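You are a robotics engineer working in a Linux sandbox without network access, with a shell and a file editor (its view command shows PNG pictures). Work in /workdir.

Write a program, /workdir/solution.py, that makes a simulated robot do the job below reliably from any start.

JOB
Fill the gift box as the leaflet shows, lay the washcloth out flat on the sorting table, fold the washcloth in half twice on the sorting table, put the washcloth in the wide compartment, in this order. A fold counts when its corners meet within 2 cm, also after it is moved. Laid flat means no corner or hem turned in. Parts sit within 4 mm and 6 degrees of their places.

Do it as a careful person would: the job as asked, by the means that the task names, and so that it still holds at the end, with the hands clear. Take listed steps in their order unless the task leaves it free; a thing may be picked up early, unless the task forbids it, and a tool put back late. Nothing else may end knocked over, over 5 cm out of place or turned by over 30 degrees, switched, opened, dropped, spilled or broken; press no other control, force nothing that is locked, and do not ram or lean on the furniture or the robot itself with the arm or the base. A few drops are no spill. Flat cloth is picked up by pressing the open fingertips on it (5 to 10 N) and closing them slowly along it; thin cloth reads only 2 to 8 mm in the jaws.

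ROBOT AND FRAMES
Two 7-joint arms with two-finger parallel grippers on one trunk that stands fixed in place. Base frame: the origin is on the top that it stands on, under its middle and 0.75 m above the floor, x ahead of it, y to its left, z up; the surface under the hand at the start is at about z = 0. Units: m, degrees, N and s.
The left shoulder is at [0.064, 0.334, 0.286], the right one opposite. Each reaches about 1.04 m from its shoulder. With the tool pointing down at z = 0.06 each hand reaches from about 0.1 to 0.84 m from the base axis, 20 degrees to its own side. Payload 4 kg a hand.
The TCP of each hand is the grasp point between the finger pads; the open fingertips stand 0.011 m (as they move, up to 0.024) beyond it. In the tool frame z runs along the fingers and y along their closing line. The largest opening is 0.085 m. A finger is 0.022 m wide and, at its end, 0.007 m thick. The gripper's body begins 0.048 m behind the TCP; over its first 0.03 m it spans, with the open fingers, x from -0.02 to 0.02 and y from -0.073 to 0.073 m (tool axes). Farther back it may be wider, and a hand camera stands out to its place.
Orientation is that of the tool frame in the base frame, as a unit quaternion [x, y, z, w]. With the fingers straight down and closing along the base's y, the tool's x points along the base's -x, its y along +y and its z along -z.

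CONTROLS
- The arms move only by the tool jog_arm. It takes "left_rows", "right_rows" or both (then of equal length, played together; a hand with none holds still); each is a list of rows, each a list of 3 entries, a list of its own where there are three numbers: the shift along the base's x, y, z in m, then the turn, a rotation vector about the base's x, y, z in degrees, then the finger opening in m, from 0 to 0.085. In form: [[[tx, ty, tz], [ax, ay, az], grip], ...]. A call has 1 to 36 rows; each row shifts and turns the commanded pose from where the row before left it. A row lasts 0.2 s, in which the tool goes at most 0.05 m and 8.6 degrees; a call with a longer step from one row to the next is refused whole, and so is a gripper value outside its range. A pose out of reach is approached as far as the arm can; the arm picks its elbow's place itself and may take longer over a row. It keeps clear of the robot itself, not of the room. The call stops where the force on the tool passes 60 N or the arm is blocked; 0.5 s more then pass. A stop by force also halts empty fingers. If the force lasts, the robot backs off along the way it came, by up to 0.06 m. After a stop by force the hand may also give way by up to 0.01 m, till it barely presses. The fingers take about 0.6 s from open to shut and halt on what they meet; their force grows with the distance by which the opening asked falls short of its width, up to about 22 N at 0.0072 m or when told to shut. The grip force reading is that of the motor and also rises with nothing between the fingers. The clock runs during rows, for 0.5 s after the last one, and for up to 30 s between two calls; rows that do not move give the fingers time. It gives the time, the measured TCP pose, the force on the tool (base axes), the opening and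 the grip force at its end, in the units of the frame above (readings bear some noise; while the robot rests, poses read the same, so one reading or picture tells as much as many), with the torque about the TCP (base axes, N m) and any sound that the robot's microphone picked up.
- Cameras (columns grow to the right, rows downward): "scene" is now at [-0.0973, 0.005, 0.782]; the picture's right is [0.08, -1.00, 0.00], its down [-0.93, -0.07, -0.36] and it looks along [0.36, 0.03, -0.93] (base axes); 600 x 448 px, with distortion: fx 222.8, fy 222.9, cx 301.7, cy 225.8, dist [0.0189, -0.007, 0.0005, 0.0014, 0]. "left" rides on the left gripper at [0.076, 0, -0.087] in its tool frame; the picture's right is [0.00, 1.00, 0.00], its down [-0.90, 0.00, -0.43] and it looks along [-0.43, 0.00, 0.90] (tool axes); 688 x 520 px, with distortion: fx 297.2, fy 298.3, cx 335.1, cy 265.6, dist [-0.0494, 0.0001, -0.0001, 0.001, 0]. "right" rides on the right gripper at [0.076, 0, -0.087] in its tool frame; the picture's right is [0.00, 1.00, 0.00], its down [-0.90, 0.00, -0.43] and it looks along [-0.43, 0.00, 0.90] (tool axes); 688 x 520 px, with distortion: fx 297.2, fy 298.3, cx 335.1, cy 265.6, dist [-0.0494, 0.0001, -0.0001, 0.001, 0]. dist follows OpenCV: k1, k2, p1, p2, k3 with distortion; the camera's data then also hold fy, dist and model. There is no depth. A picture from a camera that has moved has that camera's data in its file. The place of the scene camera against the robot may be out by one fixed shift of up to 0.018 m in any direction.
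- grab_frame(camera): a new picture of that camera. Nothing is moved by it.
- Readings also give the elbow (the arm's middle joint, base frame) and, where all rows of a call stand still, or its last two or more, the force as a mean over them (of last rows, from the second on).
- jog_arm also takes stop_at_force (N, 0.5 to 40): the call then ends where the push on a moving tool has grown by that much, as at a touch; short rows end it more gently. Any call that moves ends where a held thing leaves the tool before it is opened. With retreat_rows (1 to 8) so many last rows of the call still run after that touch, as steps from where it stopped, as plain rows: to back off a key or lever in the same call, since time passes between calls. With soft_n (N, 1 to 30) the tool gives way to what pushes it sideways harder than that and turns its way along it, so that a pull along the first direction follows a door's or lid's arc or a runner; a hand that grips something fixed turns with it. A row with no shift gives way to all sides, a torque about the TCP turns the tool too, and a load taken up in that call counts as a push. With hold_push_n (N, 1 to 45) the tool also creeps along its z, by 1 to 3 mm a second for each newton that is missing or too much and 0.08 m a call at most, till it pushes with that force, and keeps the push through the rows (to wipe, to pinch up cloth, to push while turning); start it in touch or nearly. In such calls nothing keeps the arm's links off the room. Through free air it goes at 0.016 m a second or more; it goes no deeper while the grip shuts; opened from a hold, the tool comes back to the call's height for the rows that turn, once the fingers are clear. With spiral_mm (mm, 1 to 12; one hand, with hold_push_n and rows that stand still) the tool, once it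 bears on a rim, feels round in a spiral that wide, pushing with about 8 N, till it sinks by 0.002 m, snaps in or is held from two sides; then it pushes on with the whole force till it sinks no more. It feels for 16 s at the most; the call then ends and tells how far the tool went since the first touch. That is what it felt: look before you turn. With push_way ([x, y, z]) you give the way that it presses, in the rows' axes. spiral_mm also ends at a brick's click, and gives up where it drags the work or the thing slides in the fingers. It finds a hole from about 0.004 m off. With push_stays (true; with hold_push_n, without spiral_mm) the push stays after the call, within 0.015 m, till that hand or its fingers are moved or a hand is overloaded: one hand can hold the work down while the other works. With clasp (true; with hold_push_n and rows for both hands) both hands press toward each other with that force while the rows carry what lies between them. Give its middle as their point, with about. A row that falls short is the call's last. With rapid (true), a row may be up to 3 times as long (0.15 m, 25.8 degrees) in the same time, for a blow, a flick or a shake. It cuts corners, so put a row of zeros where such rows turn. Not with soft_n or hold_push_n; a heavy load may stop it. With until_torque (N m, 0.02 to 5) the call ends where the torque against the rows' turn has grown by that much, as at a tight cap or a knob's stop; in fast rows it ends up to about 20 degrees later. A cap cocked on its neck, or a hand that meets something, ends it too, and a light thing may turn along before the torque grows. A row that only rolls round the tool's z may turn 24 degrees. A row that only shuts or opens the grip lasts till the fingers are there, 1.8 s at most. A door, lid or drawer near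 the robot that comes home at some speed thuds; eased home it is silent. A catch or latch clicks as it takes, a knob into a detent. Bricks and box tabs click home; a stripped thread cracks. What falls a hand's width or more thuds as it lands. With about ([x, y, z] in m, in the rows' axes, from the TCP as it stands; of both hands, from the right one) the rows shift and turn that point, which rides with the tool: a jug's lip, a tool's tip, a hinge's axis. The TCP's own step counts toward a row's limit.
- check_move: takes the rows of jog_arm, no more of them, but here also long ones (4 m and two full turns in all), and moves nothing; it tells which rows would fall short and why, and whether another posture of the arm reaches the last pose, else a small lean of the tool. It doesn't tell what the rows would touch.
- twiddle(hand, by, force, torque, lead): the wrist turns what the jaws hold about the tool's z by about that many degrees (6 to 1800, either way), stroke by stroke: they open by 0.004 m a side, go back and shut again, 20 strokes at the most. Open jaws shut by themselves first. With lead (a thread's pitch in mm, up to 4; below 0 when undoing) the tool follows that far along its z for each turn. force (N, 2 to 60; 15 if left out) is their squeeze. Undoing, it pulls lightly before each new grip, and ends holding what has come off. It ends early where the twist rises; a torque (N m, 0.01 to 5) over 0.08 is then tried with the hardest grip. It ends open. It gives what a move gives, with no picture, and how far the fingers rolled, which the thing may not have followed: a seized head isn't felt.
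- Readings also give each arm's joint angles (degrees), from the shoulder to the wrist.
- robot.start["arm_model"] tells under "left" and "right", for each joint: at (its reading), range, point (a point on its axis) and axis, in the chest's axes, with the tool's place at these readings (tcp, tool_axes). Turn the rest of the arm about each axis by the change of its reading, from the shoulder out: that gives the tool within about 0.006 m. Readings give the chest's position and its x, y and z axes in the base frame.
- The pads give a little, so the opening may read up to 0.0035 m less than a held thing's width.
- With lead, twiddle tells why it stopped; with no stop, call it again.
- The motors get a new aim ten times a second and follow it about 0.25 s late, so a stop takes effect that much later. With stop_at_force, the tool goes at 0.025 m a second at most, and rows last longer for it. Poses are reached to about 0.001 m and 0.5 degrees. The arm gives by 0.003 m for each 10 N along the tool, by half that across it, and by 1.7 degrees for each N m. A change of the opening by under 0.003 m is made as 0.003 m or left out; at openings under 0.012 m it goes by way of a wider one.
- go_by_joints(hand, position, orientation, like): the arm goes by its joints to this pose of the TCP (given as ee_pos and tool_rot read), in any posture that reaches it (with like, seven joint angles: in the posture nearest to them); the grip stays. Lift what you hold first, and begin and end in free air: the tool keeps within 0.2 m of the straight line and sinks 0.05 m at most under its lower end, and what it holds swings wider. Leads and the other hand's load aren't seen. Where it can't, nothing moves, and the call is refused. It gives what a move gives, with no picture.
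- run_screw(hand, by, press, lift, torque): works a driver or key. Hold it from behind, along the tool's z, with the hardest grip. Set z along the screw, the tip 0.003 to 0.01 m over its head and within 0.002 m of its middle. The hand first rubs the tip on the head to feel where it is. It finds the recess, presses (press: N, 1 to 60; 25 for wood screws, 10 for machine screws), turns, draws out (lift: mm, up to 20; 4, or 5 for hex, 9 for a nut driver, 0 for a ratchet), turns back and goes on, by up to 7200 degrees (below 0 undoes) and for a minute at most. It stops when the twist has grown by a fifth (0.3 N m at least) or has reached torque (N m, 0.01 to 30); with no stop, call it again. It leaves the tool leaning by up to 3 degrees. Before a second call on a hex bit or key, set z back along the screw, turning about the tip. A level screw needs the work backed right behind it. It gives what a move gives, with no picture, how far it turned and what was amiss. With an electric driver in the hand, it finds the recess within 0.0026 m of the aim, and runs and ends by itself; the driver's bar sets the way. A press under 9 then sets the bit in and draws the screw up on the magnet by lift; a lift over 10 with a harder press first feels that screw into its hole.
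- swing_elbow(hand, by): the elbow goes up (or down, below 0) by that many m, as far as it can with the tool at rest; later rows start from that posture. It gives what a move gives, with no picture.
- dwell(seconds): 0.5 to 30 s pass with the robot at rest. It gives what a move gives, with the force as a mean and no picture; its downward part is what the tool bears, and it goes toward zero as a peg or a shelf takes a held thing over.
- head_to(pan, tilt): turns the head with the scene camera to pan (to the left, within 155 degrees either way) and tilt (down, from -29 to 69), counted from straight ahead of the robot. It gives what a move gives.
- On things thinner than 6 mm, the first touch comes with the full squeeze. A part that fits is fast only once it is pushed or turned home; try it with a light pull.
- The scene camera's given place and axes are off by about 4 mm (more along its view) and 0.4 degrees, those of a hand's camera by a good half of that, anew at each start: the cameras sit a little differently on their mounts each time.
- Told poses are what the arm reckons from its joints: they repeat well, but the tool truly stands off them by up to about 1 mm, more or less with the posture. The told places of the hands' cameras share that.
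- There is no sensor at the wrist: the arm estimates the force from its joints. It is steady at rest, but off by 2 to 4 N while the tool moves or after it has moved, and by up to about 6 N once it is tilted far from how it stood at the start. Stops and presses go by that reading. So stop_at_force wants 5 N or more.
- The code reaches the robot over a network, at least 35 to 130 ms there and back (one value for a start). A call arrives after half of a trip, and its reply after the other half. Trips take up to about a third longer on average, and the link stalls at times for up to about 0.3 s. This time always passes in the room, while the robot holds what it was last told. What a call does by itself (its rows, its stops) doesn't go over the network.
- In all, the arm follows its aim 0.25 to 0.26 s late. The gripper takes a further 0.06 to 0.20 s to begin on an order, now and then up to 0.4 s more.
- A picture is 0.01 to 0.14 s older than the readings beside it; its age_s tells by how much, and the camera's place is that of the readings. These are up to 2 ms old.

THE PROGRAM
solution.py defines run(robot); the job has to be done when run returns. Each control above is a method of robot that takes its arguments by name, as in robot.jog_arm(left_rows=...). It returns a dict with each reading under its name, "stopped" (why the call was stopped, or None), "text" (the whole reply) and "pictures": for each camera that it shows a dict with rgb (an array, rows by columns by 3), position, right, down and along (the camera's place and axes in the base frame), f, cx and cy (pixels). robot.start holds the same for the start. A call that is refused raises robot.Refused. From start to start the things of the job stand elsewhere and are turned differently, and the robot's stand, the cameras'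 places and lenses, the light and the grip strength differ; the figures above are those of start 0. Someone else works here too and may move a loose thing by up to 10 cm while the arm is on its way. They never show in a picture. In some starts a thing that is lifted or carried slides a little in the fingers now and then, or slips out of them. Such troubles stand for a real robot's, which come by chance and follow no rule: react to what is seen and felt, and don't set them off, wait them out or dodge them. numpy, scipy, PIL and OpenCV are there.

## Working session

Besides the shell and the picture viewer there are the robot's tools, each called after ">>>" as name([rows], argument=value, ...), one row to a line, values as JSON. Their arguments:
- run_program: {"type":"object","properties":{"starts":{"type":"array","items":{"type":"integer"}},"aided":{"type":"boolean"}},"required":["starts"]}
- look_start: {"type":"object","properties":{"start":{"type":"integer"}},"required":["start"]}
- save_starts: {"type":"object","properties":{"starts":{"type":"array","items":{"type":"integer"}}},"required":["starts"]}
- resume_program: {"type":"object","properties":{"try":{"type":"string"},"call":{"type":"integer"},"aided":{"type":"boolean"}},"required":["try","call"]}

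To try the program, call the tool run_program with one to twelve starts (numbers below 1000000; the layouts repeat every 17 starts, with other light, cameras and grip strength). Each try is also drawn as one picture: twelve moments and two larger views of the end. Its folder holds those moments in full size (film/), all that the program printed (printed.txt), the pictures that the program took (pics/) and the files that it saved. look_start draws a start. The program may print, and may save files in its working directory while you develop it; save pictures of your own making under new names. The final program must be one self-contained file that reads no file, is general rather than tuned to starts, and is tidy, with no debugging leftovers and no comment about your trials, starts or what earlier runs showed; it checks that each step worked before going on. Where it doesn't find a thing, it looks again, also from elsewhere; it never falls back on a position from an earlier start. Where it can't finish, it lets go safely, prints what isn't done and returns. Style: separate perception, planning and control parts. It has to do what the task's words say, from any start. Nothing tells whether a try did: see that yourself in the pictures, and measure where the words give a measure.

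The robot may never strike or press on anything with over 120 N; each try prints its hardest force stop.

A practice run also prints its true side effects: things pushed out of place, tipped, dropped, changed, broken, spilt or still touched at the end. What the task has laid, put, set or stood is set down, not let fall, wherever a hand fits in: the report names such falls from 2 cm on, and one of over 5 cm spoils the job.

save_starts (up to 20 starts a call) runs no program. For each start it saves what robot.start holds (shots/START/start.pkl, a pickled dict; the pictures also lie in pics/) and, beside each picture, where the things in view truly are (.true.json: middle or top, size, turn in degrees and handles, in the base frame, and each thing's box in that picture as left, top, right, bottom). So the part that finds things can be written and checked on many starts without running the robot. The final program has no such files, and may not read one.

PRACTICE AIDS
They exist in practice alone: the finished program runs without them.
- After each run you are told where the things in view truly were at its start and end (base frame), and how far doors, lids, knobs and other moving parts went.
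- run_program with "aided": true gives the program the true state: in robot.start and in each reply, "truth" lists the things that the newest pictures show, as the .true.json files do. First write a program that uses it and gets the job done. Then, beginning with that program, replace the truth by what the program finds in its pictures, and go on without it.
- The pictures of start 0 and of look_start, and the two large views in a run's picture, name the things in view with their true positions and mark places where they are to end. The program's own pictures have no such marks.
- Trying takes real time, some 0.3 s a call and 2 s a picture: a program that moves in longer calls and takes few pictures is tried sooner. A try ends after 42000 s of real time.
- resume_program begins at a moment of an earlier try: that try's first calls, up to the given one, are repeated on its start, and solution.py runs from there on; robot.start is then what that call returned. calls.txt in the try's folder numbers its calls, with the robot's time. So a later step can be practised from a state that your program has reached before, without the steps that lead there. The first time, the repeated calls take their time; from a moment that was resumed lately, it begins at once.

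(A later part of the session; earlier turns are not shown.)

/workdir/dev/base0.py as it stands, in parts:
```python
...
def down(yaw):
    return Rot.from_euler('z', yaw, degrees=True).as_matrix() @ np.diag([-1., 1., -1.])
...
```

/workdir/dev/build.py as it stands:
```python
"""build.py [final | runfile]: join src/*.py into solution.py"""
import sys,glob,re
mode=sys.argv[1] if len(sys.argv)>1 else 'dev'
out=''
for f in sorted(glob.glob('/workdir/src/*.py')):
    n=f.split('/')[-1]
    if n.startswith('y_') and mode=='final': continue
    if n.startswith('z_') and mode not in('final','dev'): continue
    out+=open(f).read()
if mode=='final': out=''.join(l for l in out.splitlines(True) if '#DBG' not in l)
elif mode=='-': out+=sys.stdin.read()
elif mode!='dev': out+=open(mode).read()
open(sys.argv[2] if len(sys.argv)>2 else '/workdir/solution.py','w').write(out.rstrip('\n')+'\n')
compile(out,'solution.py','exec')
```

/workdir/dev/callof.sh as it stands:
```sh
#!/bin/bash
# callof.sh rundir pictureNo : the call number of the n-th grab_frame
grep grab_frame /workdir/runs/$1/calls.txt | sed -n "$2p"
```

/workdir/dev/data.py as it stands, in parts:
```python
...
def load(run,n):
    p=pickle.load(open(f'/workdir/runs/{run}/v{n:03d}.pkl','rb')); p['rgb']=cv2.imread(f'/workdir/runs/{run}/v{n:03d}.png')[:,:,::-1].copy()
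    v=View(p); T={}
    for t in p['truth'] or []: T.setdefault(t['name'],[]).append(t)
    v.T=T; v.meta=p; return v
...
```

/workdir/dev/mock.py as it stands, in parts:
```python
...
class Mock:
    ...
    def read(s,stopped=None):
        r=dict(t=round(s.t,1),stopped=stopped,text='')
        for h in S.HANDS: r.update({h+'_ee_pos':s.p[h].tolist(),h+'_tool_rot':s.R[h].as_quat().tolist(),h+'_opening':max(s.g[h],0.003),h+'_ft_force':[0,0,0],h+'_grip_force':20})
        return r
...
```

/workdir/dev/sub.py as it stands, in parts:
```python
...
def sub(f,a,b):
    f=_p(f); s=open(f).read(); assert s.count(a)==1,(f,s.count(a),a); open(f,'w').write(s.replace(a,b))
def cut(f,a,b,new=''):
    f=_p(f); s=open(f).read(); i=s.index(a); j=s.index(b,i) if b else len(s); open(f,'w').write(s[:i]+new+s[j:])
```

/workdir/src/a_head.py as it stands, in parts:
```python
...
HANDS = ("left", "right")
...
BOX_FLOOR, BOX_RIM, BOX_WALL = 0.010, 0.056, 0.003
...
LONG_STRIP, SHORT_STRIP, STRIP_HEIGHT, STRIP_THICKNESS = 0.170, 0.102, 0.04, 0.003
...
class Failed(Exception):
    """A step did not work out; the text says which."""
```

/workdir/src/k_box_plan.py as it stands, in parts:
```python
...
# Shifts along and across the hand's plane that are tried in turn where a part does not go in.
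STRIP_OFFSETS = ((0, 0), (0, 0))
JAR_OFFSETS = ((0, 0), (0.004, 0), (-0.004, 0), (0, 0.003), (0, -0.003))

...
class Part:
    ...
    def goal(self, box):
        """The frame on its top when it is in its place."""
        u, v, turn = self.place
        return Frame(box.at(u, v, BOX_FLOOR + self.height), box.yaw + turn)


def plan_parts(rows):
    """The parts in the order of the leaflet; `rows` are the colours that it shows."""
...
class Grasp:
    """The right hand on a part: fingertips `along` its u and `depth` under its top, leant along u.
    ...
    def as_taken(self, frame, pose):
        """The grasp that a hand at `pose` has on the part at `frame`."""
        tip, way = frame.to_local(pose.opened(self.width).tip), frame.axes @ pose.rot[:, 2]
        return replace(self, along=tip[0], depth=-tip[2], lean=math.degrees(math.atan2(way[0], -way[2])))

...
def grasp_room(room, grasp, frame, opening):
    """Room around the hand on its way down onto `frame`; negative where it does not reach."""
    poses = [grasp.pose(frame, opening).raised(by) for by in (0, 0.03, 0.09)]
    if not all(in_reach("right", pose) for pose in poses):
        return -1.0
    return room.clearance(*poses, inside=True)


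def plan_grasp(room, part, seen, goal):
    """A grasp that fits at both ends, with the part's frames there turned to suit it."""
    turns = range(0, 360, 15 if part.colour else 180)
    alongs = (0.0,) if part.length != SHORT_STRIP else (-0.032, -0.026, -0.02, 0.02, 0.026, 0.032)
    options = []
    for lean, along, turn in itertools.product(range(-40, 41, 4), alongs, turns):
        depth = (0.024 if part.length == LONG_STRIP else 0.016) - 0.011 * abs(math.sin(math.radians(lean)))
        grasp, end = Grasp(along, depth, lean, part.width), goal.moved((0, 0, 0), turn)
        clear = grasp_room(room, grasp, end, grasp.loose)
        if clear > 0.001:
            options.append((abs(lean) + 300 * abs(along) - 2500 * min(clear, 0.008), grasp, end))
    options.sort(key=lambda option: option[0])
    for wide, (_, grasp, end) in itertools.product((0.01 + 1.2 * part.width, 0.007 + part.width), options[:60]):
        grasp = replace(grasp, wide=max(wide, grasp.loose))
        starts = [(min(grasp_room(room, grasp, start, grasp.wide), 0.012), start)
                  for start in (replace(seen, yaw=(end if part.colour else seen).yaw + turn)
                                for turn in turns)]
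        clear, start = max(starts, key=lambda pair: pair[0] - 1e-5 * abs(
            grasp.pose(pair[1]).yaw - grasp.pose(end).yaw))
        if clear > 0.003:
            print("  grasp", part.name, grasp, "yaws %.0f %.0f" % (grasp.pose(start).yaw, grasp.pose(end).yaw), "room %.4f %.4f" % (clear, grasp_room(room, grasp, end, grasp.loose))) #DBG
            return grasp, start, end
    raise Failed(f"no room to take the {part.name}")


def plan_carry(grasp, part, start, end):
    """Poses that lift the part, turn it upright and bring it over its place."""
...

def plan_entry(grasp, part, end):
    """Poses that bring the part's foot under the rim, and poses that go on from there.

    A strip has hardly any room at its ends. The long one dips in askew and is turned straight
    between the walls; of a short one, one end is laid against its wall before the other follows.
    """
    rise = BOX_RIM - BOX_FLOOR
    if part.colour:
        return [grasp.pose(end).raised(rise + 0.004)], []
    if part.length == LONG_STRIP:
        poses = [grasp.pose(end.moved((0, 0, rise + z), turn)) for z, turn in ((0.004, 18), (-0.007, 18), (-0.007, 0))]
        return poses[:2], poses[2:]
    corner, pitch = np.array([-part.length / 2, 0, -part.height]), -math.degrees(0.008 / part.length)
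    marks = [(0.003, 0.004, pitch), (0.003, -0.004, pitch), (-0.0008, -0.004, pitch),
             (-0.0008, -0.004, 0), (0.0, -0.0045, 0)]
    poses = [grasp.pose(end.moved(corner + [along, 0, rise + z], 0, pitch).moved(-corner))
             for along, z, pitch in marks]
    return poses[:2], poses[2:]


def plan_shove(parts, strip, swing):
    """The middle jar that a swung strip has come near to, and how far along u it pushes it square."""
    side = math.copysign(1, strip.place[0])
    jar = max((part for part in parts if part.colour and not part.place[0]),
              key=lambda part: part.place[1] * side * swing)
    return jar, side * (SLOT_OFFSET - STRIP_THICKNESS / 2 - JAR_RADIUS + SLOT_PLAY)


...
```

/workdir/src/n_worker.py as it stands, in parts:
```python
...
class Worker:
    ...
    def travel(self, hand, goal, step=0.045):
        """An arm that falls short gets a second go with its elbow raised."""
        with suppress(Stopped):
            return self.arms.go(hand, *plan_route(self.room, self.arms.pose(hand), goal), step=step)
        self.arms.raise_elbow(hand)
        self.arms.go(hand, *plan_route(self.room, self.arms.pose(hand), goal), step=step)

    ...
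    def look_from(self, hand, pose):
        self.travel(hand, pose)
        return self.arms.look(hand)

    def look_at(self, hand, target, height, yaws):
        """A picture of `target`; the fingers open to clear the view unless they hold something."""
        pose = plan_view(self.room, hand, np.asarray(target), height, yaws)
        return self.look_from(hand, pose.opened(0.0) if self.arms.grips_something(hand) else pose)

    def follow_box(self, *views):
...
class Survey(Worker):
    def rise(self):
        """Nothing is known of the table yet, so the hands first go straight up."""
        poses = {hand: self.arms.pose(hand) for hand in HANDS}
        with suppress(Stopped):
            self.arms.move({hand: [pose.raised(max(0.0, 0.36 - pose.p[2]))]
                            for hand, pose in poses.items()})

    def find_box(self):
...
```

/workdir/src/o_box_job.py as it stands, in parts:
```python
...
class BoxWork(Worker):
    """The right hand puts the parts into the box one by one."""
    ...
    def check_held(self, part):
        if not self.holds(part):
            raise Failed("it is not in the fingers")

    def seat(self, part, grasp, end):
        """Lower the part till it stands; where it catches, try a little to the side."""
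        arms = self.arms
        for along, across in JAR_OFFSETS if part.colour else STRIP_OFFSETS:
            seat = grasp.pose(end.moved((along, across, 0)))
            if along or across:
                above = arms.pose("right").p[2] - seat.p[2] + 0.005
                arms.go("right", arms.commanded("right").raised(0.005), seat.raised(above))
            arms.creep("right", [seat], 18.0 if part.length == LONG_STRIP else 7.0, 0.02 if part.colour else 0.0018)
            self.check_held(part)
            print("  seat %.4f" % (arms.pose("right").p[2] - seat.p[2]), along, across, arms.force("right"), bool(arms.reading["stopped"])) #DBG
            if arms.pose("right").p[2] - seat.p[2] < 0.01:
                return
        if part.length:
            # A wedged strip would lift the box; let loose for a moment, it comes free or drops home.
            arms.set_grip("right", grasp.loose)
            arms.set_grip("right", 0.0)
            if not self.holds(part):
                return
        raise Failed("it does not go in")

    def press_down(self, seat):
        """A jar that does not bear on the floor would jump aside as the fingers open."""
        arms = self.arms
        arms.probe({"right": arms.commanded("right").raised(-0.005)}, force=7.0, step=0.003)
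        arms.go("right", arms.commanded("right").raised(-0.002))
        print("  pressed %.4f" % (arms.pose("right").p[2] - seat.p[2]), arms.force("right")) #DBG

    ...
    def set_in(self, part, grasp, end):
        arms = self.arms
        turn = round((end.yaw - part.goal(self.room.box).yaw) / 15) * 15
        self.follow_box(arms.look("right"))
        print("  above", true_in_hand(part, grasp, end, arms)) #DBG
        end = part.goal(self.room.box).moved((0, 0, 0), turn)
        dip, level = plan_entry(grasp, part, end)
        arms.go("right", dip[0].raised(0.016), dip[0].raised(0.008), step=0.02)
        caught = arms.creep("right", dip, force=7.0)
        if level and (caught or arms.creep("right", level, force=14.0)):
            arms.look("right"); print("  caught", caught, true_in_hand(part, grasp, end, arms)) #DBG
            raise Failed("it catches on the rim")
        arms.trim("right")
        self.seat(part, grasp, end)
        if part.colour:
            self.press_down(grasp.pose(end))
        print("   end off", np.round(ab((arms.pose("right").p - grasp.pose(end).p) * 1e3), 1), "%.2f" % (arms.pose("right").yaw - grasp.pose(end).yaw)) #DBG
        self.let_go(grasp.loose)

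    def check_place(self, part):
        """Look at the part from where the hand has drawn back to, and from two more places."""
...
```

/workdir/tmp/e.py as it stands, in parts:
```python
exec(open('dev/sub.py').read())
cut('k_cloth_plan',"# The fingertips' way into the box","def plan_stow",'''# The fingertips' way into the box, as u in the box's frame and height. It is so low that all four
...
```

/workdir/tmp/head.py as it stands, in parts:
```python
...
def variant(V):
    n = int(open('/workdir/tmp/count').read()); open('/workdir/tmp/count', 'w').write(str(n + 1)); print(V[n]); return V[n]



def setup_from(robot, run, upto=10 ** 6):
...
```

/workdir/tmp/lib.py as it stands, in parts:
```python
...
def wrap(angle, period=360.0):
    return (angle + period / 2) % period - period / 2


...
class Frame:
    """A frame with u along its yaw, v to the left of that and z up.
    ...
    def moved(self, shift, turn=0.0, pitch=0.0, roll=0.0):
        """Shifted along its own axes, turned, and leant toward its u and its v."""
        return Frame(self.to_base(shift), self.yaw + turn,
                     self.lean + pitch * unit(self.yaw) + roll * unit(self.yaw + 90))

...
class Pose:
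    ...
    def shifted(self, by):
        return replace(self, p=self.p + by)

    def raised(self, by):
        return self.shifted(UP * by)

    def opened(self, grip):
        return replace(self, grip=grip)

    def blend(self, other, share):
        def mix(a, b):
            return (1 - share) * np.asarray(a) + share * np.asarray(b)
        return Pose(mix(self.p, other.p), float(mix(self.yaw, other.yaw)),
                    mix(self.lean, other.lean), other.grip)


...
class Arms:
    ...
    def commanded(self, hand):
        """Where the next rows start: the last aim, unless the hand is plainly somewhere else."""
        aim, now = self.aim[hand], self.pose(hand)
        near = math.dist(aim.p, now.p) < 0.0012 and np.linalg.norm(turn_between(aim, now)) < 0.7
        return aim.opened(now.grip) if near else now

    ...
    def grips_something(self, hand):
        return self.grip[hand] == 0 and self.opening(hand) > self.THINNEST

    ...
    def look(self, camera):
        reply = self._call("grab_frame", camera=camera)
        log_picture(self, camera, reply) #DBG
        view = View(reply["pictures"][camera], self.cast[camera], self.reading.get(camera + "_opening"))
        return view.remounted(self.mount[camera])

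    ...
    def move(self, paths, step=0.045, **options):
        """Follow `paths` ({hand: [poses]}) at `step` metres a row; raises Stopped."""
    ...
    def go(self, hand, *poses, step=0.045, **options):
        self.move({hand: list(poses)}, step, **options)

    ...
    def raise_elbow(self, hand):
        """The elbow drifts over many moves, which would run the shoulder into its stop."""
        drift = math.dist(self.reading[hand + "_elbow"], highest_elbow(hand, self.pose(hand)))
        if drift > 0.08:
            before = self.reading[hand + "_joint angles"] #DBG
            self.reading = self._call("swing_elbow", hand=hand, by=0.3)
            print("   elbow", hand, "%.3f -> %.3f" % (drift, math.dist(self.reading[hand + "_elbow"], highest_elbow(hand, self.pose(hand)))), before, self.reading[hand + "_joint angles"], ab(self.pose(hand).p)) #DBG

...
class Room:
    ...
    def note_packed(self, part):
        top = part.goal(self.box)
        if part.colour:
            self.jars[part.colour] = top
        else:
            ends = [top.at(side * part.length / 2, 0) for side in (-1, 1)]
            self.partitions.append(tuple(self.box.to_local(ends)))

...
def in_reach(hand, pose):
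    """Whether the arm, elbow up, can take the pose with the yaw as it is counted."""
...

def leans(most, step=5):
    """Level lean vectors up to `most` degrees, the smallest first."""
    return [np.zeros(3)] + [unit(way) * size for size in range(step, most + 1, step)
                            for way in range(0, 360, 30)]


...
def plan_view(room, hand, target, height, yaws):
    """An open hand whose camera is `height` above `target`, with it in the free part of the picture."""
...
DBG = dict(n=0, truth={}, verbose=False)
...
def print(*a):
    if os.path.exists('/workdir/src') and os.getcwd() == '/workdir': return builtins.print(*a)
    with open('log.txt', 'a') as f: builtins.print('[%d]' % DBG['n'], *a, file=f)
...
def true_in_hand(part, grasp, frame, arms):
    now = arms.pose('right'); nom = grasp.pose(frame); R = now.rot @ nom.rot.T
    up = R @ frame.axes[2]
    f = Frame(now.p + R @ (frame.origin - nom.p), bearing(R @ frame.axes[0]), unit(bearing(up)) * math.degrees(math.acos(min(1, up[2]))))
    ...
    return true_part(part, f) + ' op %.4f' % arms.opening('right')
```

```bash
cd /workdir && cp -r src tmp/src_ctx17 && python3 - <<'E'
exec(open('dev/sub.py').read())
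# --- first moves
sub('n_worker','''        """A picture of `target`; the fingers open to clear the view unless they hold something."""
        pose = plan_view(self.room, hand, np.asarray(target), height, yaws)
        return self.look_from(hand, pose.opened(0.0) if self.arms.grips_something(hand) else pose)
''','''        """A picture of `target`, from as near to the best place as the arm gets.

        The fingers open to clear the view unless they hold something.
        """
        pose = plan_view(self.room, hand, np.asarray(target), height, yaws)
        try:
            self.travel(hand, pose.opened(0.0) if self.arms.grips_something(hand) else pose)
        except Stopped:
            if self.arms.reading["stopped"]:
                raise
        return self.arms.look(hand)
''')
sub('n_worker','''        """Nothing is known of the table yet, so the hands first go straight up."""
        poses = {hand: self.arms.pose(hand) for hand in HANDS}
        with suppress(Stopped):
            self.arms.move({hand: [pose.raised(max(0.0, 0.36 - pose.p[2]))]
                            for hand, pose in poses.items()})
''','''        """Nothing is known of the table yet: the hands go straight up, and the right one aside."""
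        left, right = (pose.raised(max(0.0, 0.36 - pose.p[2])) for pose in map(self.arms.pose, HANDS))
        aside = right.shifted([0, min(0.0, -0.58 - right.p[1]), 0])
        with suppress(Stopped):
            self.arms.move({"left": [left, left], "right": [right, aside]})
        self.arms.raise_elbow("right")
''')
# --- strips
sub('k_box_plan','''STRIP_OFFSETS = ((0, 0), (0, 0))
''','''STRIP_OFFSETS = ((0, 0), (0, 0.001), (0, -0.001))
''')
sub('k_box_plan','''        clear, start = max(starts, key=lambda pair: pair[0] - 1e-5 * abs(
            grasp.pose(pair[1]).yaw - grasp.pose(end).yaw))
        if clear > 0.003:
            print("  grasp", part.name, grasp, "yaws %.0f %.0f" % (grasp.pose(start).yaw, grasp.pose(end).yaw), "room %.4f %.4f" % (clear, grasp_room(room, grasp, end, grasp.loose))) #DBG
            return grasp, start, end
''','''        starts.sort(key=lambda pair: 1e-5 * abs(grasp.pose(pair[1]).yaw - grasp.pose(end).yaw) - pair[0])
        for clear, start in starts:
            if clear > 0.003 and all_in_reach("right", plan_carry(grasp, part, start, end)):
                print("  grasp", part.name, grasp, "yaws %.0f %.0f" % (grasp.pose(start).yaw, grasp.pose(end).yaw), "room %.4f %.4f" % (clear, grasp_room(room, grasp, end, grasp.loose))) #DBG
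                return grasp, start, end
''')
sub('j_room','''def leans(most, step=5):''','''def all_in_reach(hand, poses):
    """Whether the arm can also follow the ways from pose to pose."""
    return all(in_reach(hand, a.blend(b, share))
               for a, b in zip(poses, poses[1:]) for share in np.linspace(0, 1, 7))


def leans(most, step=5):''')
sub('k_box_plan','''def plan_entry(grasp, part, end):''','''def plan_squaring(grasp, part, end):
    """A short strip is held near one end; a tap on the rim raises the other if that has sunk."""
    if part.length != SHORT_STRIP:
        return []
    on_rim = grasp.pose(end.moved((-math.copysign(0.007, grasp.along), 0, BOX_RIM - BOX_FLOOR + 0.0005)))
    return [on_rim.raised(z) for z in (0.016, 0.008, 0.004, 0.001, 0.0, 0.0, 0.0, 0.008)]


def plan_entry(grasp, part, end):''')
sub('k_box_plan','''def plan_shove(parts, strip, swing):''','''def plan_seats(grasp, part, end):
    """The pose in which the part stands, and others to try where it catches on the way down."""
    seats = [grasp.pose(end.moved((along, across, 0)))
             for along, across in (JAR_OFFSETS if part.colour else STRIP_OFFSETS)]
    if part.length == SHORT_STRIP:
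        seats.append(replace(grasp, lean=grasp.lean - math.copysign(3, grasp.along)).pose(end))
    return seats


def plan_shove(parts, strip, swing):''')
cut('o_box_job','    def seat(self, part, grasp, end):','    def press_down(self, seat):','''    def seat(self, part, grasp, end):
        """Lower the part till it stands; where it catches, try a little to the side."""
        arms = self.arms
        force, step = 18.0 if part.length == LONG_STRIP else 7.0, 0.02 if part.colour else 0.0018
        for again, seat in enumerate(plan_seats(grasp, part, end)):
            if again:
                above = arms.pose("right").p[2] - seat.p[2] + 0.005
                arms.go("right", arms.commanded("right").raised(0.005), seat.raised(above))
            for _ in range(1 if part.colour else 2):
                arms.creep("right", [seat], force, step)
                self.check_held(part)
                print("  seat %.4f" % (arms.pose("right").p[2] - seat.p[2]), again, arms.force("right"), bool(arms.reading["stopped"])) #DBG
                if arms.pose("right").p[2] - seat.p[2] < 0.01:
                    return
        raise Failed("it does not go in")

''')
sub('o_box_job','''        arms.go("right", dip[0].raised(0.016), dip[0].raised(0.008), step=0.02)
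''','''        arms.go("right", *(plan_squaring(grasp, part, end) or [dip[0].raised(0.016)]), dip[0].raised(0.008), step=0.02)
''')
E
cat dev/sub.py; sed -n '/def seat/,/def let_go/p' src/o_box_job.py
cat > tmp/r35.py <<'E'
def run(robot):
    run, n, side = variant(eval(open('/workdir/tmp/jobs').read()))
    arms, room, _ = setup_from(robot, run, n)
    w = BoxWork(arms, room)
    parts = plan_parts([["pink", "yellow", "green"], ["purple", "orange", "blue"]])
    room.note_packed(parts[0]); part = parts[side]
    name, length, colour, origin, yaw, lean, along = pickle.load(open('/workdir/runs/%s/h%03d.pkl' % (run, n), 'rb'))
    frame = Frame(origin, yaw, lean)
    arms.grip["right"] = 0.0
    grasp = Grasp(along, 0.01, 0, 0.003).as_taken(frame, arms.pose("right")); print(grasp)
    end = part.goal(room.box); end = end.moved((0, 0, 0), 180 * (abs(wrap(yaw - end.yaw)) > 90))
    creep = arms.creep
    def spy(*a, **k):
        if not DBG.get('spied'):
            DBG['spied'] = 1; arms.look("right"); print("  after tap", true_in_hand(part, grasp, end, arms), DBG['truth']['gift box'][0]['centre'])
        return creep(*a, **k)
    arms.creep = spy
    try:
        w.set_in(part, grasp, end); w.check_place(part)
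    except Exception:
        import traceback; print('CRASH', traceback.format_exc()[-600:])
E
for x in "136_start190 15" "118_start170 18" "113_start152 16" "113_start163 15"; do set -- $x; ls runs/$1/h0$2.pkl; dev/callof.sh $1 $2; grep -n "^\[$2\]" runs/$1/log.txt | cut -c1-100 | head -3; done
echo 0 > tmp/count; echo '[("136_start190",15,1),("118_start170",18,1),("113_start152",16,1)]' > tmp/jobs; cat tmp/head.py tmp/r35.py | python3 dev/build.py -
```

```text
def _p(f): return '/workdir/src/'+f+('' if f.endswith('.py') else '.py')
def sub(f,a,b):
    f=_p(f); s=open(f).read(); assert s.count(a)==1,(f,s.count(a),a); open(f,'w').write(s.replace(a,b))
def cut(f,a,b,new=''):
    f=_p(f); s=open(f).read(); i=s.index(a); j=s.index(b,i) if b else len(s); open(f,'w').write(s[:i]+new+s[j:])
    def seat(self, part, grasp, end):
        """Lower the part till it stands; where it catches, try a little to the side."""
        arms = self.arms
        force, step = 18.0 if part.length == LONG_STRIP else 7.0, 0.02 if part.colour else 0.0018
        for again, seat in enumerate(plan_seats(grasp, part, end)):
            if again:
                above = arms.pose("right").p[2] - seat.p[2] + 0.005
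                arms.go("right", arms.commanded("right").raised(0.005), seat.raised(above))
            for _ in range(1 if part.colour else 2):
                arms.creep("right", [seat], force, step)
                self.check_held(part)
                print("  seat %.4f" % (arms.pose("right").p[2] - seat.p[2]), again, arms.force("right"), bool(arms.reading["stopped"])) #DBG
                if arms.pose("right").p[2] - seat.p[2] < 0.01:
                    return
        raise Failed("it does not go in")

    def press_down(self, seat):
        """A jar that does not bear on the floor would jump aside as the fingers open."""
        arms = self.arms
        arms.probe({"right": arms.commanded("right").raised(-0.005)}, force=7.0, step=0.003)
        arms.go("right", arms.commanded("right").raised(-0.002))
        print("  pressed %.4f" % (arms.pose("right").p[2] - seat.p[2]), arms.force("right")) #DBG

    def let_go(self, opening):
runs/136_start190/h015.pkl
49 93.7 s grab_frame
19:[15]   box (array([0.2, 0.6, 0. ]), '0.05', 76)
20:[15]   above [1.1, -0.7, -2.5] y-0.0 t4/0.3@3 op 0.0027
21:[15]    trim [0. 0. 0.] 0.00 -> [-0.1  0.2  0. ] 0.05
runs/118_start170/h018.pkl
60 103.9 s grab_frame
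27:[18]   box (array([ 0.1, -0.3,  0. ]), '-0.06', 54)
28:[18]   above [-0.7, 0.2, -2.9] y-0.2 t4/0.3@-129 op 0.0026
29:[18]    trim [-0.4  0.3  0.1] 0.18 -> [ 0.3 -0.4 -0.2] -0.18
runs/113_start152/h016.pkl
51 90.3 s grab_frame
20:[16]   box (array([-1. , -0.3,  0. ]), '-0.08', 61)
21:[16]   above [-0.8, 0.9, -2.6] y0.1 t4/0.2@-62 op 0.0029
runs/113_start163/h015.pkl
49 82.8 s grab_frame
19:[15]   box (array([-0. , -0.5,  0. ]), '-0.02', 54)
20:[15]   above [0.1, 0.5, -2.3] y-0.1 t3/0.1@-61 op 0.0028
```

>>> resume_program(try="136_start190", call=49, aided=true)

```text
start 190: the program ran to its end; ended at 109 s after 10 calls; force stops 0; side effects: none; picture: runs/137_start190/film.png
truly, at the start (base frame, m): long strip middle [0.495, -0.481, 0.028], turned -45.0 degrees; short strip middle [0.424, -0.552, 0.028], turned -45.0 degrees; short strip middle [0.46, -0.516, 0.028], turned -45.0 degrees; pink jar middle [0.383, -0.598, 0.04], turned -7.0 degrees; yellow jar middle [0.367, -0.757, 0.038], turned -60.0 degrees; green jar middle [0.33, -0.544, 0.04], turned -32.0 degrees; purple jar middle [0.276, -0.598, 0.04], turned -107.0 degrees; orange jar middle [0.436, -0.651, 0.04], turned 18.0 degrees; blue jar middle [0.329, -0.651, 0.04], turned -82.0 degrees; washcloth middle [-0.035, -0.178, 0.021], its own corners [[0.001, -0.212, 0.003], [-0.044, -0.108, 0.005], [-0.097, -0.195, 0.03], [-0.029, -0.287, 0.003]], 28% lying open; sorting table top [0.292, -0.189, 0.0], turned -45.0 degrees; wide compartment top [0.295, -0.381, 0.01], turned -45.0 degrees; gift leaflet middle [0.433, -0.083, 0.133], turned -54.0 degrees; gift board middle [0.336, -0.499, 0.01], turned -45.0 degrees; gift box middle [0.257, -0.419, 0.031], turned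 -45.0 degrees
truly, at the end (base frame, m): long strip middle [0.194, -0.481, 0.03], turned -45.0 degrees; short strip middle [0.174, -0.461, 0.03], turned 45.0 degrees; short strip middle [0.46, -0.516, 0.028], turned -45.0 degrees; pink jar middle [0.383, -0.597, 0.04], turned -8.0 degrees; yellow jar middle [0.367, -0.757, 0.038], turned -60.0 degrees; green jar middle [0.33, -0.544, 0.04], turned -33.0 degrees; purple jar middle [0.276, -0.598, 0.04], turned -108.0 degrees; orange jar middle [0.436, -0.651, 0.04], turned 17.0 degrees; blue jar middle [0.329, -0.651, 0.04], turned -83.0 degrees; washcloth middle [-0.035, -0.178, 0.021], its own corners [[0.001, -0.212, 0.003], [-0.044, -0.108, 0.005], [-0.097, -0.195, 0.03], [-0.029, -0.287, 0.003]], 28% lying open; sorting table top [0.292, -0.189, 0.0], turned -45.0 degrees; wide compartment top [0.294, -0.381, 0.01], turned -45.0 degrees; gift box middle [0.256, -0.419, 0.031], turned -45.0 degrees; gift board middle [0.336, -0.498, 0.01], turned -45.0 degrees; gift leaflet middle [0.433, -0.083, 0.133], turned -54.0 degrees
truly, parts that move: right drawer of the table slides from 0 (shut) to 310 (open) mm: 0 at the start, 0 to 0 on the way, 0 at the end
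```

>>> resume_program(try="118_start170", call=60, aided=true)

```text
start 170: the program ran to its end; ended at 118 s after 10 calls; force stops 0; side effects: none; picture: runs/138_start170/film.png
truly, at the start (base frame, m): long strip middle [0.566, -0.481, 0.028], turned -45.0 degrees; short strip middle [0.495, -0.552, 0.028], turned -45.0 degrees; short strip middle [0.53, -0.516, 0.028], turned -45.0 degrees; pink jar middle [0.453, -0.598, 0.04], turned -7.0 degrees; yellow jar middle [0.417, -0.744, 0.037], turned 25.0 degrees; green jar middle [0.4, -0.544, 0.04], turned -32.0 degrees; purple jar middle [0.346, -0.598, 0.04], turned -107.0 degrees; orange jar middle [0.539, -0.68, 0.037], turned 95.0 degrees; blue jar middle [0.4, -0.651, 0.04], turned -82.0 degrees; washcloth middle [0.089, -0.157, 0.021], its own corners [[0.121, -0.195, 0.003], [0.082, -0.085, 0.005], [0.023, -0.172, 0.03], [0.092, -0.267, 0.003]], 28% lying open; sorting table top [0.362, -0.189, 0.0], turned -45.0 degrees; wide compartment top [0.365, -0.381, 0.01], turned -45.0 degrees; gift leaflet middle [0.389, -0.051, 0.133], turned -35.0 degrees; gift box middle [0.327, -0.419, 0.031], turned -45.0 degrees; gift board middle [0.407, -0.499, 0.01], turned -45.0 degrees
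truly, at the end (base frame, m): long strip middle [0.265, -0.481, 0.03], turned -45.0 degrees; short strip middle [0.244, -0.461, 0.03], turned -135.0 degrees; short strip middle [0.53, -0.516, 0.028], turned -45.0 degrees; pink jar middle [0.453, -0.598, 0.04], turned -8.0 degrees; yellow jar middle [0.417, -0.744, 0.037], turned 25.0 degrees; green jar middle [0.4, -0.545, 0.04], turned -33.0 degrees; purple jar middle [0.346, -0.598, 0.04], turned -108.0 degrees; orange jar middle [0.539, -0.681, 0.037], turned 95.0 degrees; blue jar middle [0.399, -0.651, 0.04], turned -83.0 degrees; washcloth middle [0.089, -0.157, 0.021], its own corners [[0.121, -0.195, 0.003], [0.082, -0.085, 0.005], [0.023, -0.172, 0.03], [0.092, -0.267, 0.003]], 28% lying open; sorting table top [0.362, -0.189, 0.0], turned -45.0 degrees; wide compartment top [0.365, -0.382, 0.01], turned -45.0 degrees; gift box middle [0.327, -0.42, 0.031], turned -45.0 degrees; gift board middle [0.407, -0.499, 0.01], turned -45.0 degrees; gift leaflet middle [0.389, -0.051, 0.133], turned -35.0 degrees
truly, parts that move: right drawer of the table slides from 0 (shut) to 310 (open) mm: 0 at the start, 0 to 0 on the way, 0 at the end
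```

>>> resume_program(try="113_start152", call=51, aided=true)

```text
start 152: the program ran to its end; ended at 96 s after 6 calls; force stops 0; side effects: gift cross0 is still touched; picture: runs/139_start152/film.png
truly, at the start (base frame, m): long strip middle [0.566, -0.481, 0.028], turned -45.0 degrees; short strip middle [0.495, -0.551, 0.028], turned -45.0 degrees; short strip middle [0.531, -0.516, 0.028], turned -45.0 degrees; pink jar middle [0.453, -0.597, 0.04], turned -7.0 degrees; yellow jar middle [0.442, -0.737, 0.04], turned -15.0 degrees; green jar middle [0.4, -0.544, 0.04], turned -32.0 degrees; purple jar middle [0.333, -0.623, 0.04], turned -76.0 degrees; orange jar middle [0.54, -0.656, 0.04], turned 41.0 degrees; blue jar middle [0.386, -0.677, 0.04], turned 130.0 degrees; washcloth middle [0.128, -0.146, 0.021], its own corners [[0.155, -0.189, 0.003], [0.143, -0.074, 0.003], [0.061, -0.136, 0.031], [0.096, -0.255, 0.003]], 29% lying open; sorting table top [0.362, -0.189, 0.0], turned -45.0 degrees; wide compartment top [0.365, -0.381, 0.01], turned -45.0 degrees; gift leaflet middle [0.407, -0.04, 0.133], turned -58.0 degrees; gift box middle [0.328, -0.419, 0.031], turned -45.0 degrees; gift board middle [0.407, -0.498, 0.01], turned -45.0 degrees
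truly, at the end (base frame, m): long strip middle [0.266, -0.481, 0.03], turned -45.0 degrees; short strip middle [0.245, -0.462, 0.071], turned -136.0 degrees; short strip middle [0.531, -0.516, 0.028], turned -45.0 degrees; pink jar middle [0.454, -0.597, 0.04], turned -7.0 degrees; yellow jar middle [0.442, -0.737, 0.04], turned -15.0 degrees; green jar middle [0.4, -0.544, 0.04], turned -32.0 degrees; purple jar middle [0.333, -0.623, 0.04], turned -76.0 degrees; orange jar middle [0.541, -0.656, 0.04], turned 41.0 degrees; washcloth middle [0.128, -0.146, 0.021], its own corners [[0.155, -0.189, 0.003], [0.143, -0.074, 0.003], [0.061, -0.136, 0.031], [0.096, -0.255, 0.003]], 29% lying open; sorting table top [0.362, -0.189, 0.0], turned -45.0 degrees; wide compartment top [0.366, -0.382, 0.01], turned -45.0 degrees; gift box middle [0.328, -0.419, 0.031], turned -45.0 degrees; gift board middle [0.407, -0.498, 0.01], turned -45.0 degrees; gift leaflet middle [0.407, -0.04, 0.133], turned -58.0 degrees
truly, parts that move: right drawer of the table slides from 0 (shut) to 310 (open) mm: 0 at the start, 0 to 0 on the way, 0 at the end
```

```bash
cd /workdir && for d in runs/13[789]_*; do echo $d; cut -c1-200 $d/log.txt; done
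```

```text
runs/137_start190
[0] ('136_start190', 15, 1)
[0]   strip [0.23, -0.003, 0.0] [0.011 0.035 0.01 ]
[0] Grasp(along=np.float64(0.020047021484689787), depth=np.float64(0.010962203036953855), lean=-28.067725897568934, width=0.003, wide=0.085)
[1]   box (array([-0. ,  0.7,  0. ]), '0.09', 76)
[1]   above [1.1, -0.7, -2.5] y-0.2 t3/0.2@3 op 0.0027
[2]   after tap [1.0, -0.9, -1.7] y-0.1 t6/4.3@90 op 0.0027 [0.257, -0.419, 0.031]
[2]    trim [-0.1  0.6  0.6] -0.00 -> [-0.2  0.5  0.5] -0.11
[2]   seat 0.0029 0 [ 2.4 -0.5  2.8] True
[2]    end off [-0.  -0.7  2.9] 0.16
[3]   box (array([-0.1, -0.1,  0. ]), '-0.02', 80)
[3]   placed [1.1, -0.5, -0.0] y-0.1 t0/0.0@45 True (np.int64(17), np.float32(0.12693864))
runs/138_start170
[0] ('118_start170', 18, 1)
[0]   strip [0.237, -0.053, 0.0] [0.032 0.036 0.032]
[0] Grasp(along=np.float64(0.025508320008854595), depth=np.float64(0.015131010565434972), lean=-3.7657571862106387, width=0.003, wide=0.085)
[1]   box (array([ 0.1, -1.3,  0. ]), '0.01', 54)
[1]   above [-0.4, 0.2, -2.9] y-0.2 t4/0.3@-122 op 0.0026
[2]   after tap [-0.6, 0.9, -1.6] y0.2 t7/4.7@-93 op 0.0026 [0.327, -0.419, 0.031]
[2]    trim [-0.5  0.8  0. ] 0.20 -> [-0.6 -0.4  0. ] 0.20
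[2]   seat 0.0100 0 [-0.3 -0.7 -0.1] True
[2]    end off [-0.3  0.3 10. ] -0.20
[3]   box (array([-0.6, -0. ,  0. ]), '-0.35', 70)
[3]   placed [-0.1, 0.3, -0.0] y0.3 t0/0.0@45 True (np.int64(25), np.float32(0.10692318))
runs/139_start152
[0] ('113_start152', 16, 1)
[0]   strip [0.24, -0.035, 0.0] [0.035 0.022 0.019]
[0] Grasp(along=np.float64(0.025960542360636354), depth=np.float64(0.015035066327008958), lean=-3.702237270878025, width=0.003, wide=0.085)
[1]   box (array([0.8, 0.4, 0. ]), '-0.24', 61)
[1]   above [0.4, 0.2, -2.6] y0.1 t4/0.3@-43 op 0.0029
[2]   after tap [0.2, 0.6, -1.8] y-0.5 t7/4.5@-90 op 0.0029 [0.328, -0.42, 0.031]
[3]   caught False [0.2, 0.3, -2.2] y-0.2 t4/0.6@-89 op 0.0029
[3] CRASH Traceback (most recent call last):
  File "solution.py", line 2804, in run
    w.set_in(part, grasp, end); w.check_place(part)
    ~~~~~~~~^^^^^^^^^^^^^^^^^^
  File "solution.py", line 2130, in set_in
    raise Failed("it catches on the rim")
<run_path>.Failed: it catches on the rim
```

```bash
cd /workdir && python3 - <<'E'
exec(open('dev/sub.py').read())
sub('k_box_plan','''    """A short strip is held near one end; a tap on the rim raises the other if that has sunk."""''','''    """A short strip is held near one end; a tap on the rim raises the other if that has sunk.

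    The tap goes as deep as the arm and the pads give before the strip turns in them.
    """''')
sub('k_box_plan','BOX_RIM - BOX_FLOOR + 0.0005)))','BOX_RIM - BOX_FLOOR)))')
sub('k_box_plan','(0.016, 0.008, 0.004, 0.001, 0.0, 0.0, 0.0, 0.008)','(0.016, 0.008, 0.003, 0.0, -0.002, -0.002, -0.002, 0.008)')
E
cat > tmp/r35.py <<'E'
def run(robot):
    run, n, side = variant(eval(open('/workdir/tmp/jobs').read()))
    arms, room, _ = setup_from(robot, run, n)
    w = BoxWork(arms, room)
    parts = plan_parts([["pink", "yellow", "green"], ["purple", "orange", "blue"]])
    room.note_packed(parts[0]); part = parts[side]
    name, length, colour, origin, yaw, lean, along = pickle.load(open('/workdir/runs/%s/h%03d.pkl' % (run, n), 'rb'))
    frame = Frame(origin, yaw, lean)
    arms.grip["right"] = 0.0
    grasp = Grasp(along, 0.01, 0, 0.003).as_taken(frame, arms.pose("right")); print(grasp)
    end = part.goal(room.box); end = end.moved((0, 0, 0), 180 * (abs(wrap(yaw - end.yaw)) > 90))
    go = arms.go
    def spy(hand, *poses, **k):
        if len(poses) > 7:
            print("  before", [t['foot_top_z'] for t in DBG['truth']['short strip']])
            go(hand, *poses[:-2], **k); print("  force", arms.force("right"), arms.reading["right_ft_torque"]); go(hand, poses[-2], **k)
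            arms.look("right"); print("  after tap", true_in_hand(part, grasp, end, arms), [t['foot_top_z'] for t in DBG['truth']['short strip']])
            poses = poses[-1:]
        return go(hand, *poses, **k)
    arms.go = spy
    try:
        w.set_in(part, grasp, end); w.check_place(part)
    except Exception:
        import traceback; print('CRASH', traceback.format_exc()[-600:])
E
grep -n "grasp short\|above" runs/136_start191/log.txt runs/136_start194/log.txt | cut -c1-170 | grep -A1 "grasp short"; dev/callof.sh 136_start194 15;  dev/callof.sh 136_start194 19
echo 0 > tmp/count; echo '[("113_start152",16,1),("118_start170",18,1),("136_start194",15,1)]' > tmp/jobs; cat tmp/head.py tmp/r35.py | python3 dev/build.py -
```

```text
runs/136_start191/log.txt:17:[14]   grasp short strip Grasp(along=0.02, depth=0.010835812809355201, lean=-28, width=0.003, wide=0.013600000000000001) yaws 135 225 room 0.
runs/136_start191/log.txt:20:[15]   above [-0.4, 0.2, -0.1] y-0.2 t0/0.1@58 op 0.0029
runs/136_start191/log.txt:29:[18]   grasp short strip Grasp(along=0.026, depth=0.015232678788814622, lean=-4, width=0.003, wide=0.013600000000000001) yaws 315 225 room 0.
runs/136_start191/log.txt:32:[19]   above [-0.5, -0.4, 0.5] y-0.2 t0/0.3@54 op 0.0029
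--
runs/136_start194/log.txt:17:[14]   grasp short strip Grasp(along=0.026, depth=0.015232678788814622, lean=-4, width=0.003, wide=0.013600000000000001) yaws 135 45 room 0.0
runs/136_start194/log.txt:20:[15]   above [0.1, -0.3, -0.8] y-0.3 t0/0.1@54 op 0.0028
runs/136_start194/log.txt:29:[18]   grasp short strip Grasp(along=-0.026, depth=0.016, lean=0, width=0.003, wide=0.013600000000000001) yaws 135 45 room 0.0120 0.0130
runs/136_start194/log.txt:32:[19]   above [0.7, -1.7, 0.2] y-0.0 t0/0.2@29 op 0.0028
49 85.8 s grab_frame
68 120.2 s grab_frame
```

>>> resume_program(try="113_start152", call=51, aided=true)

```text
start 152: the program ran to its end; ended at 107 s after 12 calls; force stops 0; side effects: none; picture: runs/140_start152/film.png
truly, at the start (base frame, m): long strip middle [0.566, -0.481, 0.028], turned -45.0 degrees; short strip middle [0.495, -0.551, 0.028], turned -45.0 degrees; short strip middle [0.531, -0.516, 0.028], turned -45.0 degrees; pink jar middle [0.453, -0.597, 0.04], turned -7.0 degrees; yellow jar middle [0.442, -0.737, 0.04], turned -15.0 degrees; green jar middle [0.4, -0.544, 0.04], turned -32.0 degrees; purple jar middle [0.333, -0.623, 0.04], turned -76.0 degrees; orange jar middle [0.54, -0.656, 0.04], turned 41.0 degrees; blue jar middle [0.386, -0.677, 0.04], turned 130.0 degrees; washcloth middle [0.128, -0.146, 0.021], its own corners [[0.155, -0.189, 0.003], [0.143, -0.074, 0.003], [0.061, -0.136, 0.031], [0.096, -0.255, 0.003]], 29% lying open; sorting table top [0.362, -0.189, 0.0], turned -45.0 degrees; wide compartment top [0.365, -0.381, 0.01], turned -45.0 degrees; gift leaflet middle [0.407, -0.04, 0.133], turned -58.0 degrees; gift box middle [0.328, -0.419, 0.031], turned -45.0 degrees; gift board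 middle [0.407, -0.498, 0.01], turned -45.0 degrees
truly, at the end (base frame, m): long strip middle [0.267, -0.48, 0.03], turned -45.0 degrees; short strip middle [0.246, -0.46, 0.03], turned -135.0 degrees; short strip middle [0.531, -0.516, 0.028], turned -45.0 degrees; pink jar middle [0.454, -0.597, 0.04], turned -7.0 degrees; green jar middle [0.4, -0.544, 0.04], turned -32.0 degrees; purple jar middle [0.333, -0.623, 0.04], turned -76.0 degrees; orange jar middle [0.541, -0.656, 0.04], turned 41.0 degrees; blue jar middle [0.386, -0.677, 0.04], turned 130.0 degrees; washcloth middle [0.128, -0.146, 0.021], its own corners [[0.155, -0.189, 0.003], [0.143, -0.074, 0.003], [0.061, -0.136, 0.031], [0.096, -0.255, 0.003]], 29% lying open; sorting table top [0.362, -0.189, 0.0], turned -45.0 degrees; wide compartment top [0.367, -0.381, 0.01], turned -45.0 degrees; gift box middle [0.329, -0.419, 0.031], turned -45.0 degrees; gift board middle [0.407, -0.498, 0.01], turned -45.0 degrees; gift leaflet middle [0.407, -0.04, 0.133], turned -58.0 degrees
```

>>> resume_program(try="118_start170", call=60, aided=true)

```text
start 170: the program ran to its end; ended at 121 s after 12 calls; force stops 0; side effects: none; picture: runs/141_start170/film.png
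truly, at the start (base frame, m): long strip middle [0.566, -0.481, 0.028], turned -45.0 degrees; short strip middle [0.495, -0.552, 0.028], turned -45.0 degrees; short strip middle [0.53, -0.516, 0.028], turned -45.0 degrees; pink jar middle [0.453, -0.598, 0.04], turned -7.0 degrees; yellow jar middle [0.417, -0.744, 0.037], turned 25.0 degrees; green jar middle [0.4, -0.544, 0.04], turned -32.0 degrees; purple jar middle [0.346, -0.598, 0.04], turned -107.0 degrees; orange jar middle [0.539, -0.68, 0.037], turned 95.0 degrees; blue jar middle [0.4, -0.651, 0.04], turned -82.0 degrees; washcloth middle [0.089, -0.157, 0.021], its own corners [[0.121, -0.195, 0.003], [0.082, -0.085, 0.005], [0.023, -0.172, 0.03], [0.092, -0.267, 0.003]], 28% lying open; sorting table top [0.362, -0.189, 0.0], turned -45.0 degrees; wide compartment top [0.365, -0.381, 0.01], turned -45.0 degrees; gift leaflet middle [0.389, -0.051, 0.133], turned -35.0 degrees; gift box middle [0.327, -0.419, 0.031], turned -45.0 degrees; gift board middle [0.407, -0.499, 0.01], turned -45.0 degrees
truly, at the end (base frame, m): long strip middle [0.265, -0.482, 0.03], turned -45.0 degrees; short strip middle [0.245, -0.461, 0.03], turned -135.0 degrees; short strip middle [0.53, -0.516, 0.028], turned -45.0 degrees; pink jar middle [0.453, -0.598, 0.04], turned -7.0 degrees; yellow jar middle [0.417, -0.744, 0.037], turned 25.0 degrees; green jar middle [0.4, -0.545, 0.04], turned -32.0 degrees; purple jar middle [0.346, -0.598, 0.04], turned -107.0 degrees; orange jar middle [0.539, -0.681, 0.037], turned 95.0 degrees; blue jar middle [0.399, -0.651, 0.04], turned -82.0 degrees; washcloth middle [0.089, -0.157, 0.021], its own corners [[0.121, -0.195, 0.003], [0.082, -0.085, 0.005], [0.023, -0.172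, 0.03], [0.092, -0.267, 0.003]], 28% lying open; sorting table top [0.362, -0.189, 0.0], turned -45.0 degrees; wide compartment top [0.364, -0.382, 0.01], turned -45.0 degrees; gift box middle [0.327, -0.42, 0.031], turned -45.0 degrees; gift board middle [0.407, -0.499, 0.01], turned -45.0 degrees; gift leaflet middle [0.389, -0.051, 0.133], turned -35.0 degrees
```

>>> resume_program(try="136_start194", call=49, aided=true)

```text
start 194: the program ran to its end; ended at 103 s after 12 calls; force stops 0; side effects: none; picture: runs/142_start194/film.png
truly, at the start (base frame, m): long strip middle [0.566, -0.481, 0.028], turned -45.0 degrees; short strip middle [0.495, -0.551, 0.028], turned -45.0 degrees; short strip middle [0.531, -0.516, 0.028], turned -45.0 degrees; pink jar middle [0.453, -0.597, 0.04], turned -7.0 degrees; yellow jar middle [0.448, -0.744, 0.04], turned 92.0 degrees; green jar middle [0.4, -0.544, 0.04], turned -32.0 degrees; purple jar middle [0.347, -0.598, 0.04], turned -107.0 degrees; orange jar middle [0.52, -0.681, 0.04], turned 13.0 degrees; blue jar middle [0.4, -0.651, 0.04], turned -82.0 degrees; washcloth middle [0.102, -0.163, 0.021], its own corners [[0.138, -0.197, 0.003], [0.088, -0.089, 0.007], [0.032, -0.189, 0.031], [0.129, -0.264, 0.003]], 28% lying open; sorting table top [0.362, -0.189, 0.0], turned -45.0 degrees; wide compartment top [0.365, -0.381, 0.01], turned -45.0 degrees; gift leaflet middle [0.497, -0.071, 0.133], turned -33.0 degrees; gift box middle [0.328, -0.419, 0.031], turned -45.0 degrees; gift board middle [0.407, -0.498, 0.01], turned -45.0 degrees
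truly, at the end (base frame, m): long strip middle [0.266, -0.481, 0.03], turned -45.0 degrees; short strip middle [0.245, -0.461, 0.03], turned -134.0 degrees; short strip middle [0.531, -0.516, 0.028], turned -45.0 degrees; pink jar middle [0.454, -0.597, 0.04], turned -7.0 degrees; yellow jar middle [0.448, -0.744, 0.04], turned 92.0 degrees; green jar middle [0.4, -0.544, 0.04], turned -32.0 degrees; purple jar middle [0.347, -0.598, 0.04], turned -107.0 degrees; orange jar middle [0.52, -0.681, 0.04], turned 13.0 degrees; blue jar middle [0.4, -0.651, 0.04], turned -82.0 degrees; washcloth middle [0.102, -0.163, 0.021], its own corners [[0.138, -0.197, 0.003], [0.088, -0.089, 0.007], [0.032, -0.189, 0.031], [0.129, -0.264, 0.003]], 28% lying open; sorting table top [0.362, -0.189, 0.0], turned -45.0 degrees; wide compartment top [0.365, -0.381, 0.01], turned -45.0 degrees; gift box middle [0.327, -0.419, 0.031], turned -45.0 degrees; gift board middle [0.407, -0.498, 0.01], turned -45.0 degrees; gift leaflet middle [0.497, -0.071, 0.133], turned -33.0 degrees
```

```bash
cd /workdir && for d in runs/14[012]_*; do echo $d; cut -c1-200 $d/log.txt | tail -n +4; done
```

```text
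runs/140_start152
[1]   box (array([0.8, 0.5, 0. ]), '-0.23', 61)
[1]   above [0.2, 0.2, -2.6] y0.1 t4/0.3@-43 op 0.0029
[1]   before [[0.087, 0.135], [0.008, 0.048]]
[1]   force [0.8 1.6 7.5] [-0.25, 0.15, -0.07]
[2]   after tap [0.1, -0.0, -0.8] y0.2 t1/0.8@-110 op 0.0029 [[0.059, 0.102], [0.008, 0.048]]
[2]    trim [-0.1  0.6  0.4] -0.05 -> [-0.6  0.2  0.1] -0.05
[2]   seat 0.0011 0 [-0.5 -0.1  1.2] True
[2]    end off [0.8 0.4 1.1] 0.05
[3]   box (array([1.1, 0.7, 0. ]), '0.01', 70)
[3]   placed [-0.2, -1.8, -0.0] y0.2 t0/0.0@45 True (np.int64(25), np.float32(0.11241771))
runs/141_start170
[1]   box (array([ 0.1, -1.3,  0. ]), '0.01', 54)
[1]   above [-0.4, 0.2, -2.9] y-0.2 t4/0.3@-122 op 0.0026
[1]   before [[0.088, 0.134], [0.008, 0.048]]
[1]   force [ 1.8  5.  10.3] [-0.53, 0.35, -0.15]
[2]   after tap [-0.5, -0.7, -0.8] y-0.2 t1/0.9@-93 op 0.0026 [[0.06, 0.102], [0.008, 0.048]]
[2]    trim [0. 0. 0.] 0.00 -> [0.4 0.3 0.2] 0.00
[2]   seat 0.0008 0 [0.3 1.1 1.4] False
[2]    end off [-0.   0.5  0.8] 0.32
[3]   box (array([-0.6, -0.6,  0. ]), '0.13', 61)
[3]   placed [-0.5, 1.6, -0.0] y-0.1 t0/0.0@45 True (np.int64(25), np.float32(0.104694396))
runs/142_start194
[1]   box (array([-1.1,  0.9,  0. ]), '0.37', 60)
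[1]   above [0.1, -0.3, -0.8] y-0.3 t0/0.1@54 op 0.0028
[1]   before [[0.094, 0.134], [0.008, 0.048]]
[1]   force [1.6 2.2 8.2] [-0.33, 0.24, 0.06]
[2]   after tap [0.8, 0.0, 0.1] y-0.3 t1/0.2@211 op 0.0028 [[0.062, 0.104], [0.008, 0.048]]
[2]    trim [0.4 0.  0.1] 0.19 -> [-0.3  0.8  0.3] -0.32
[2]   seat 0.0013 0 [-0.1 -0.3  2.2] False
[2]    end off [ 0.3 -0.3  1.3] 0.32
[3]   box (array([-0. ,  0.4,  0. ]), '-0.06', 68)
[3]   placed [1.2, -0.9, -0.0] y0.7 t0/0.0@45 True (np.int64(25), np.float32(0.11588824))
```

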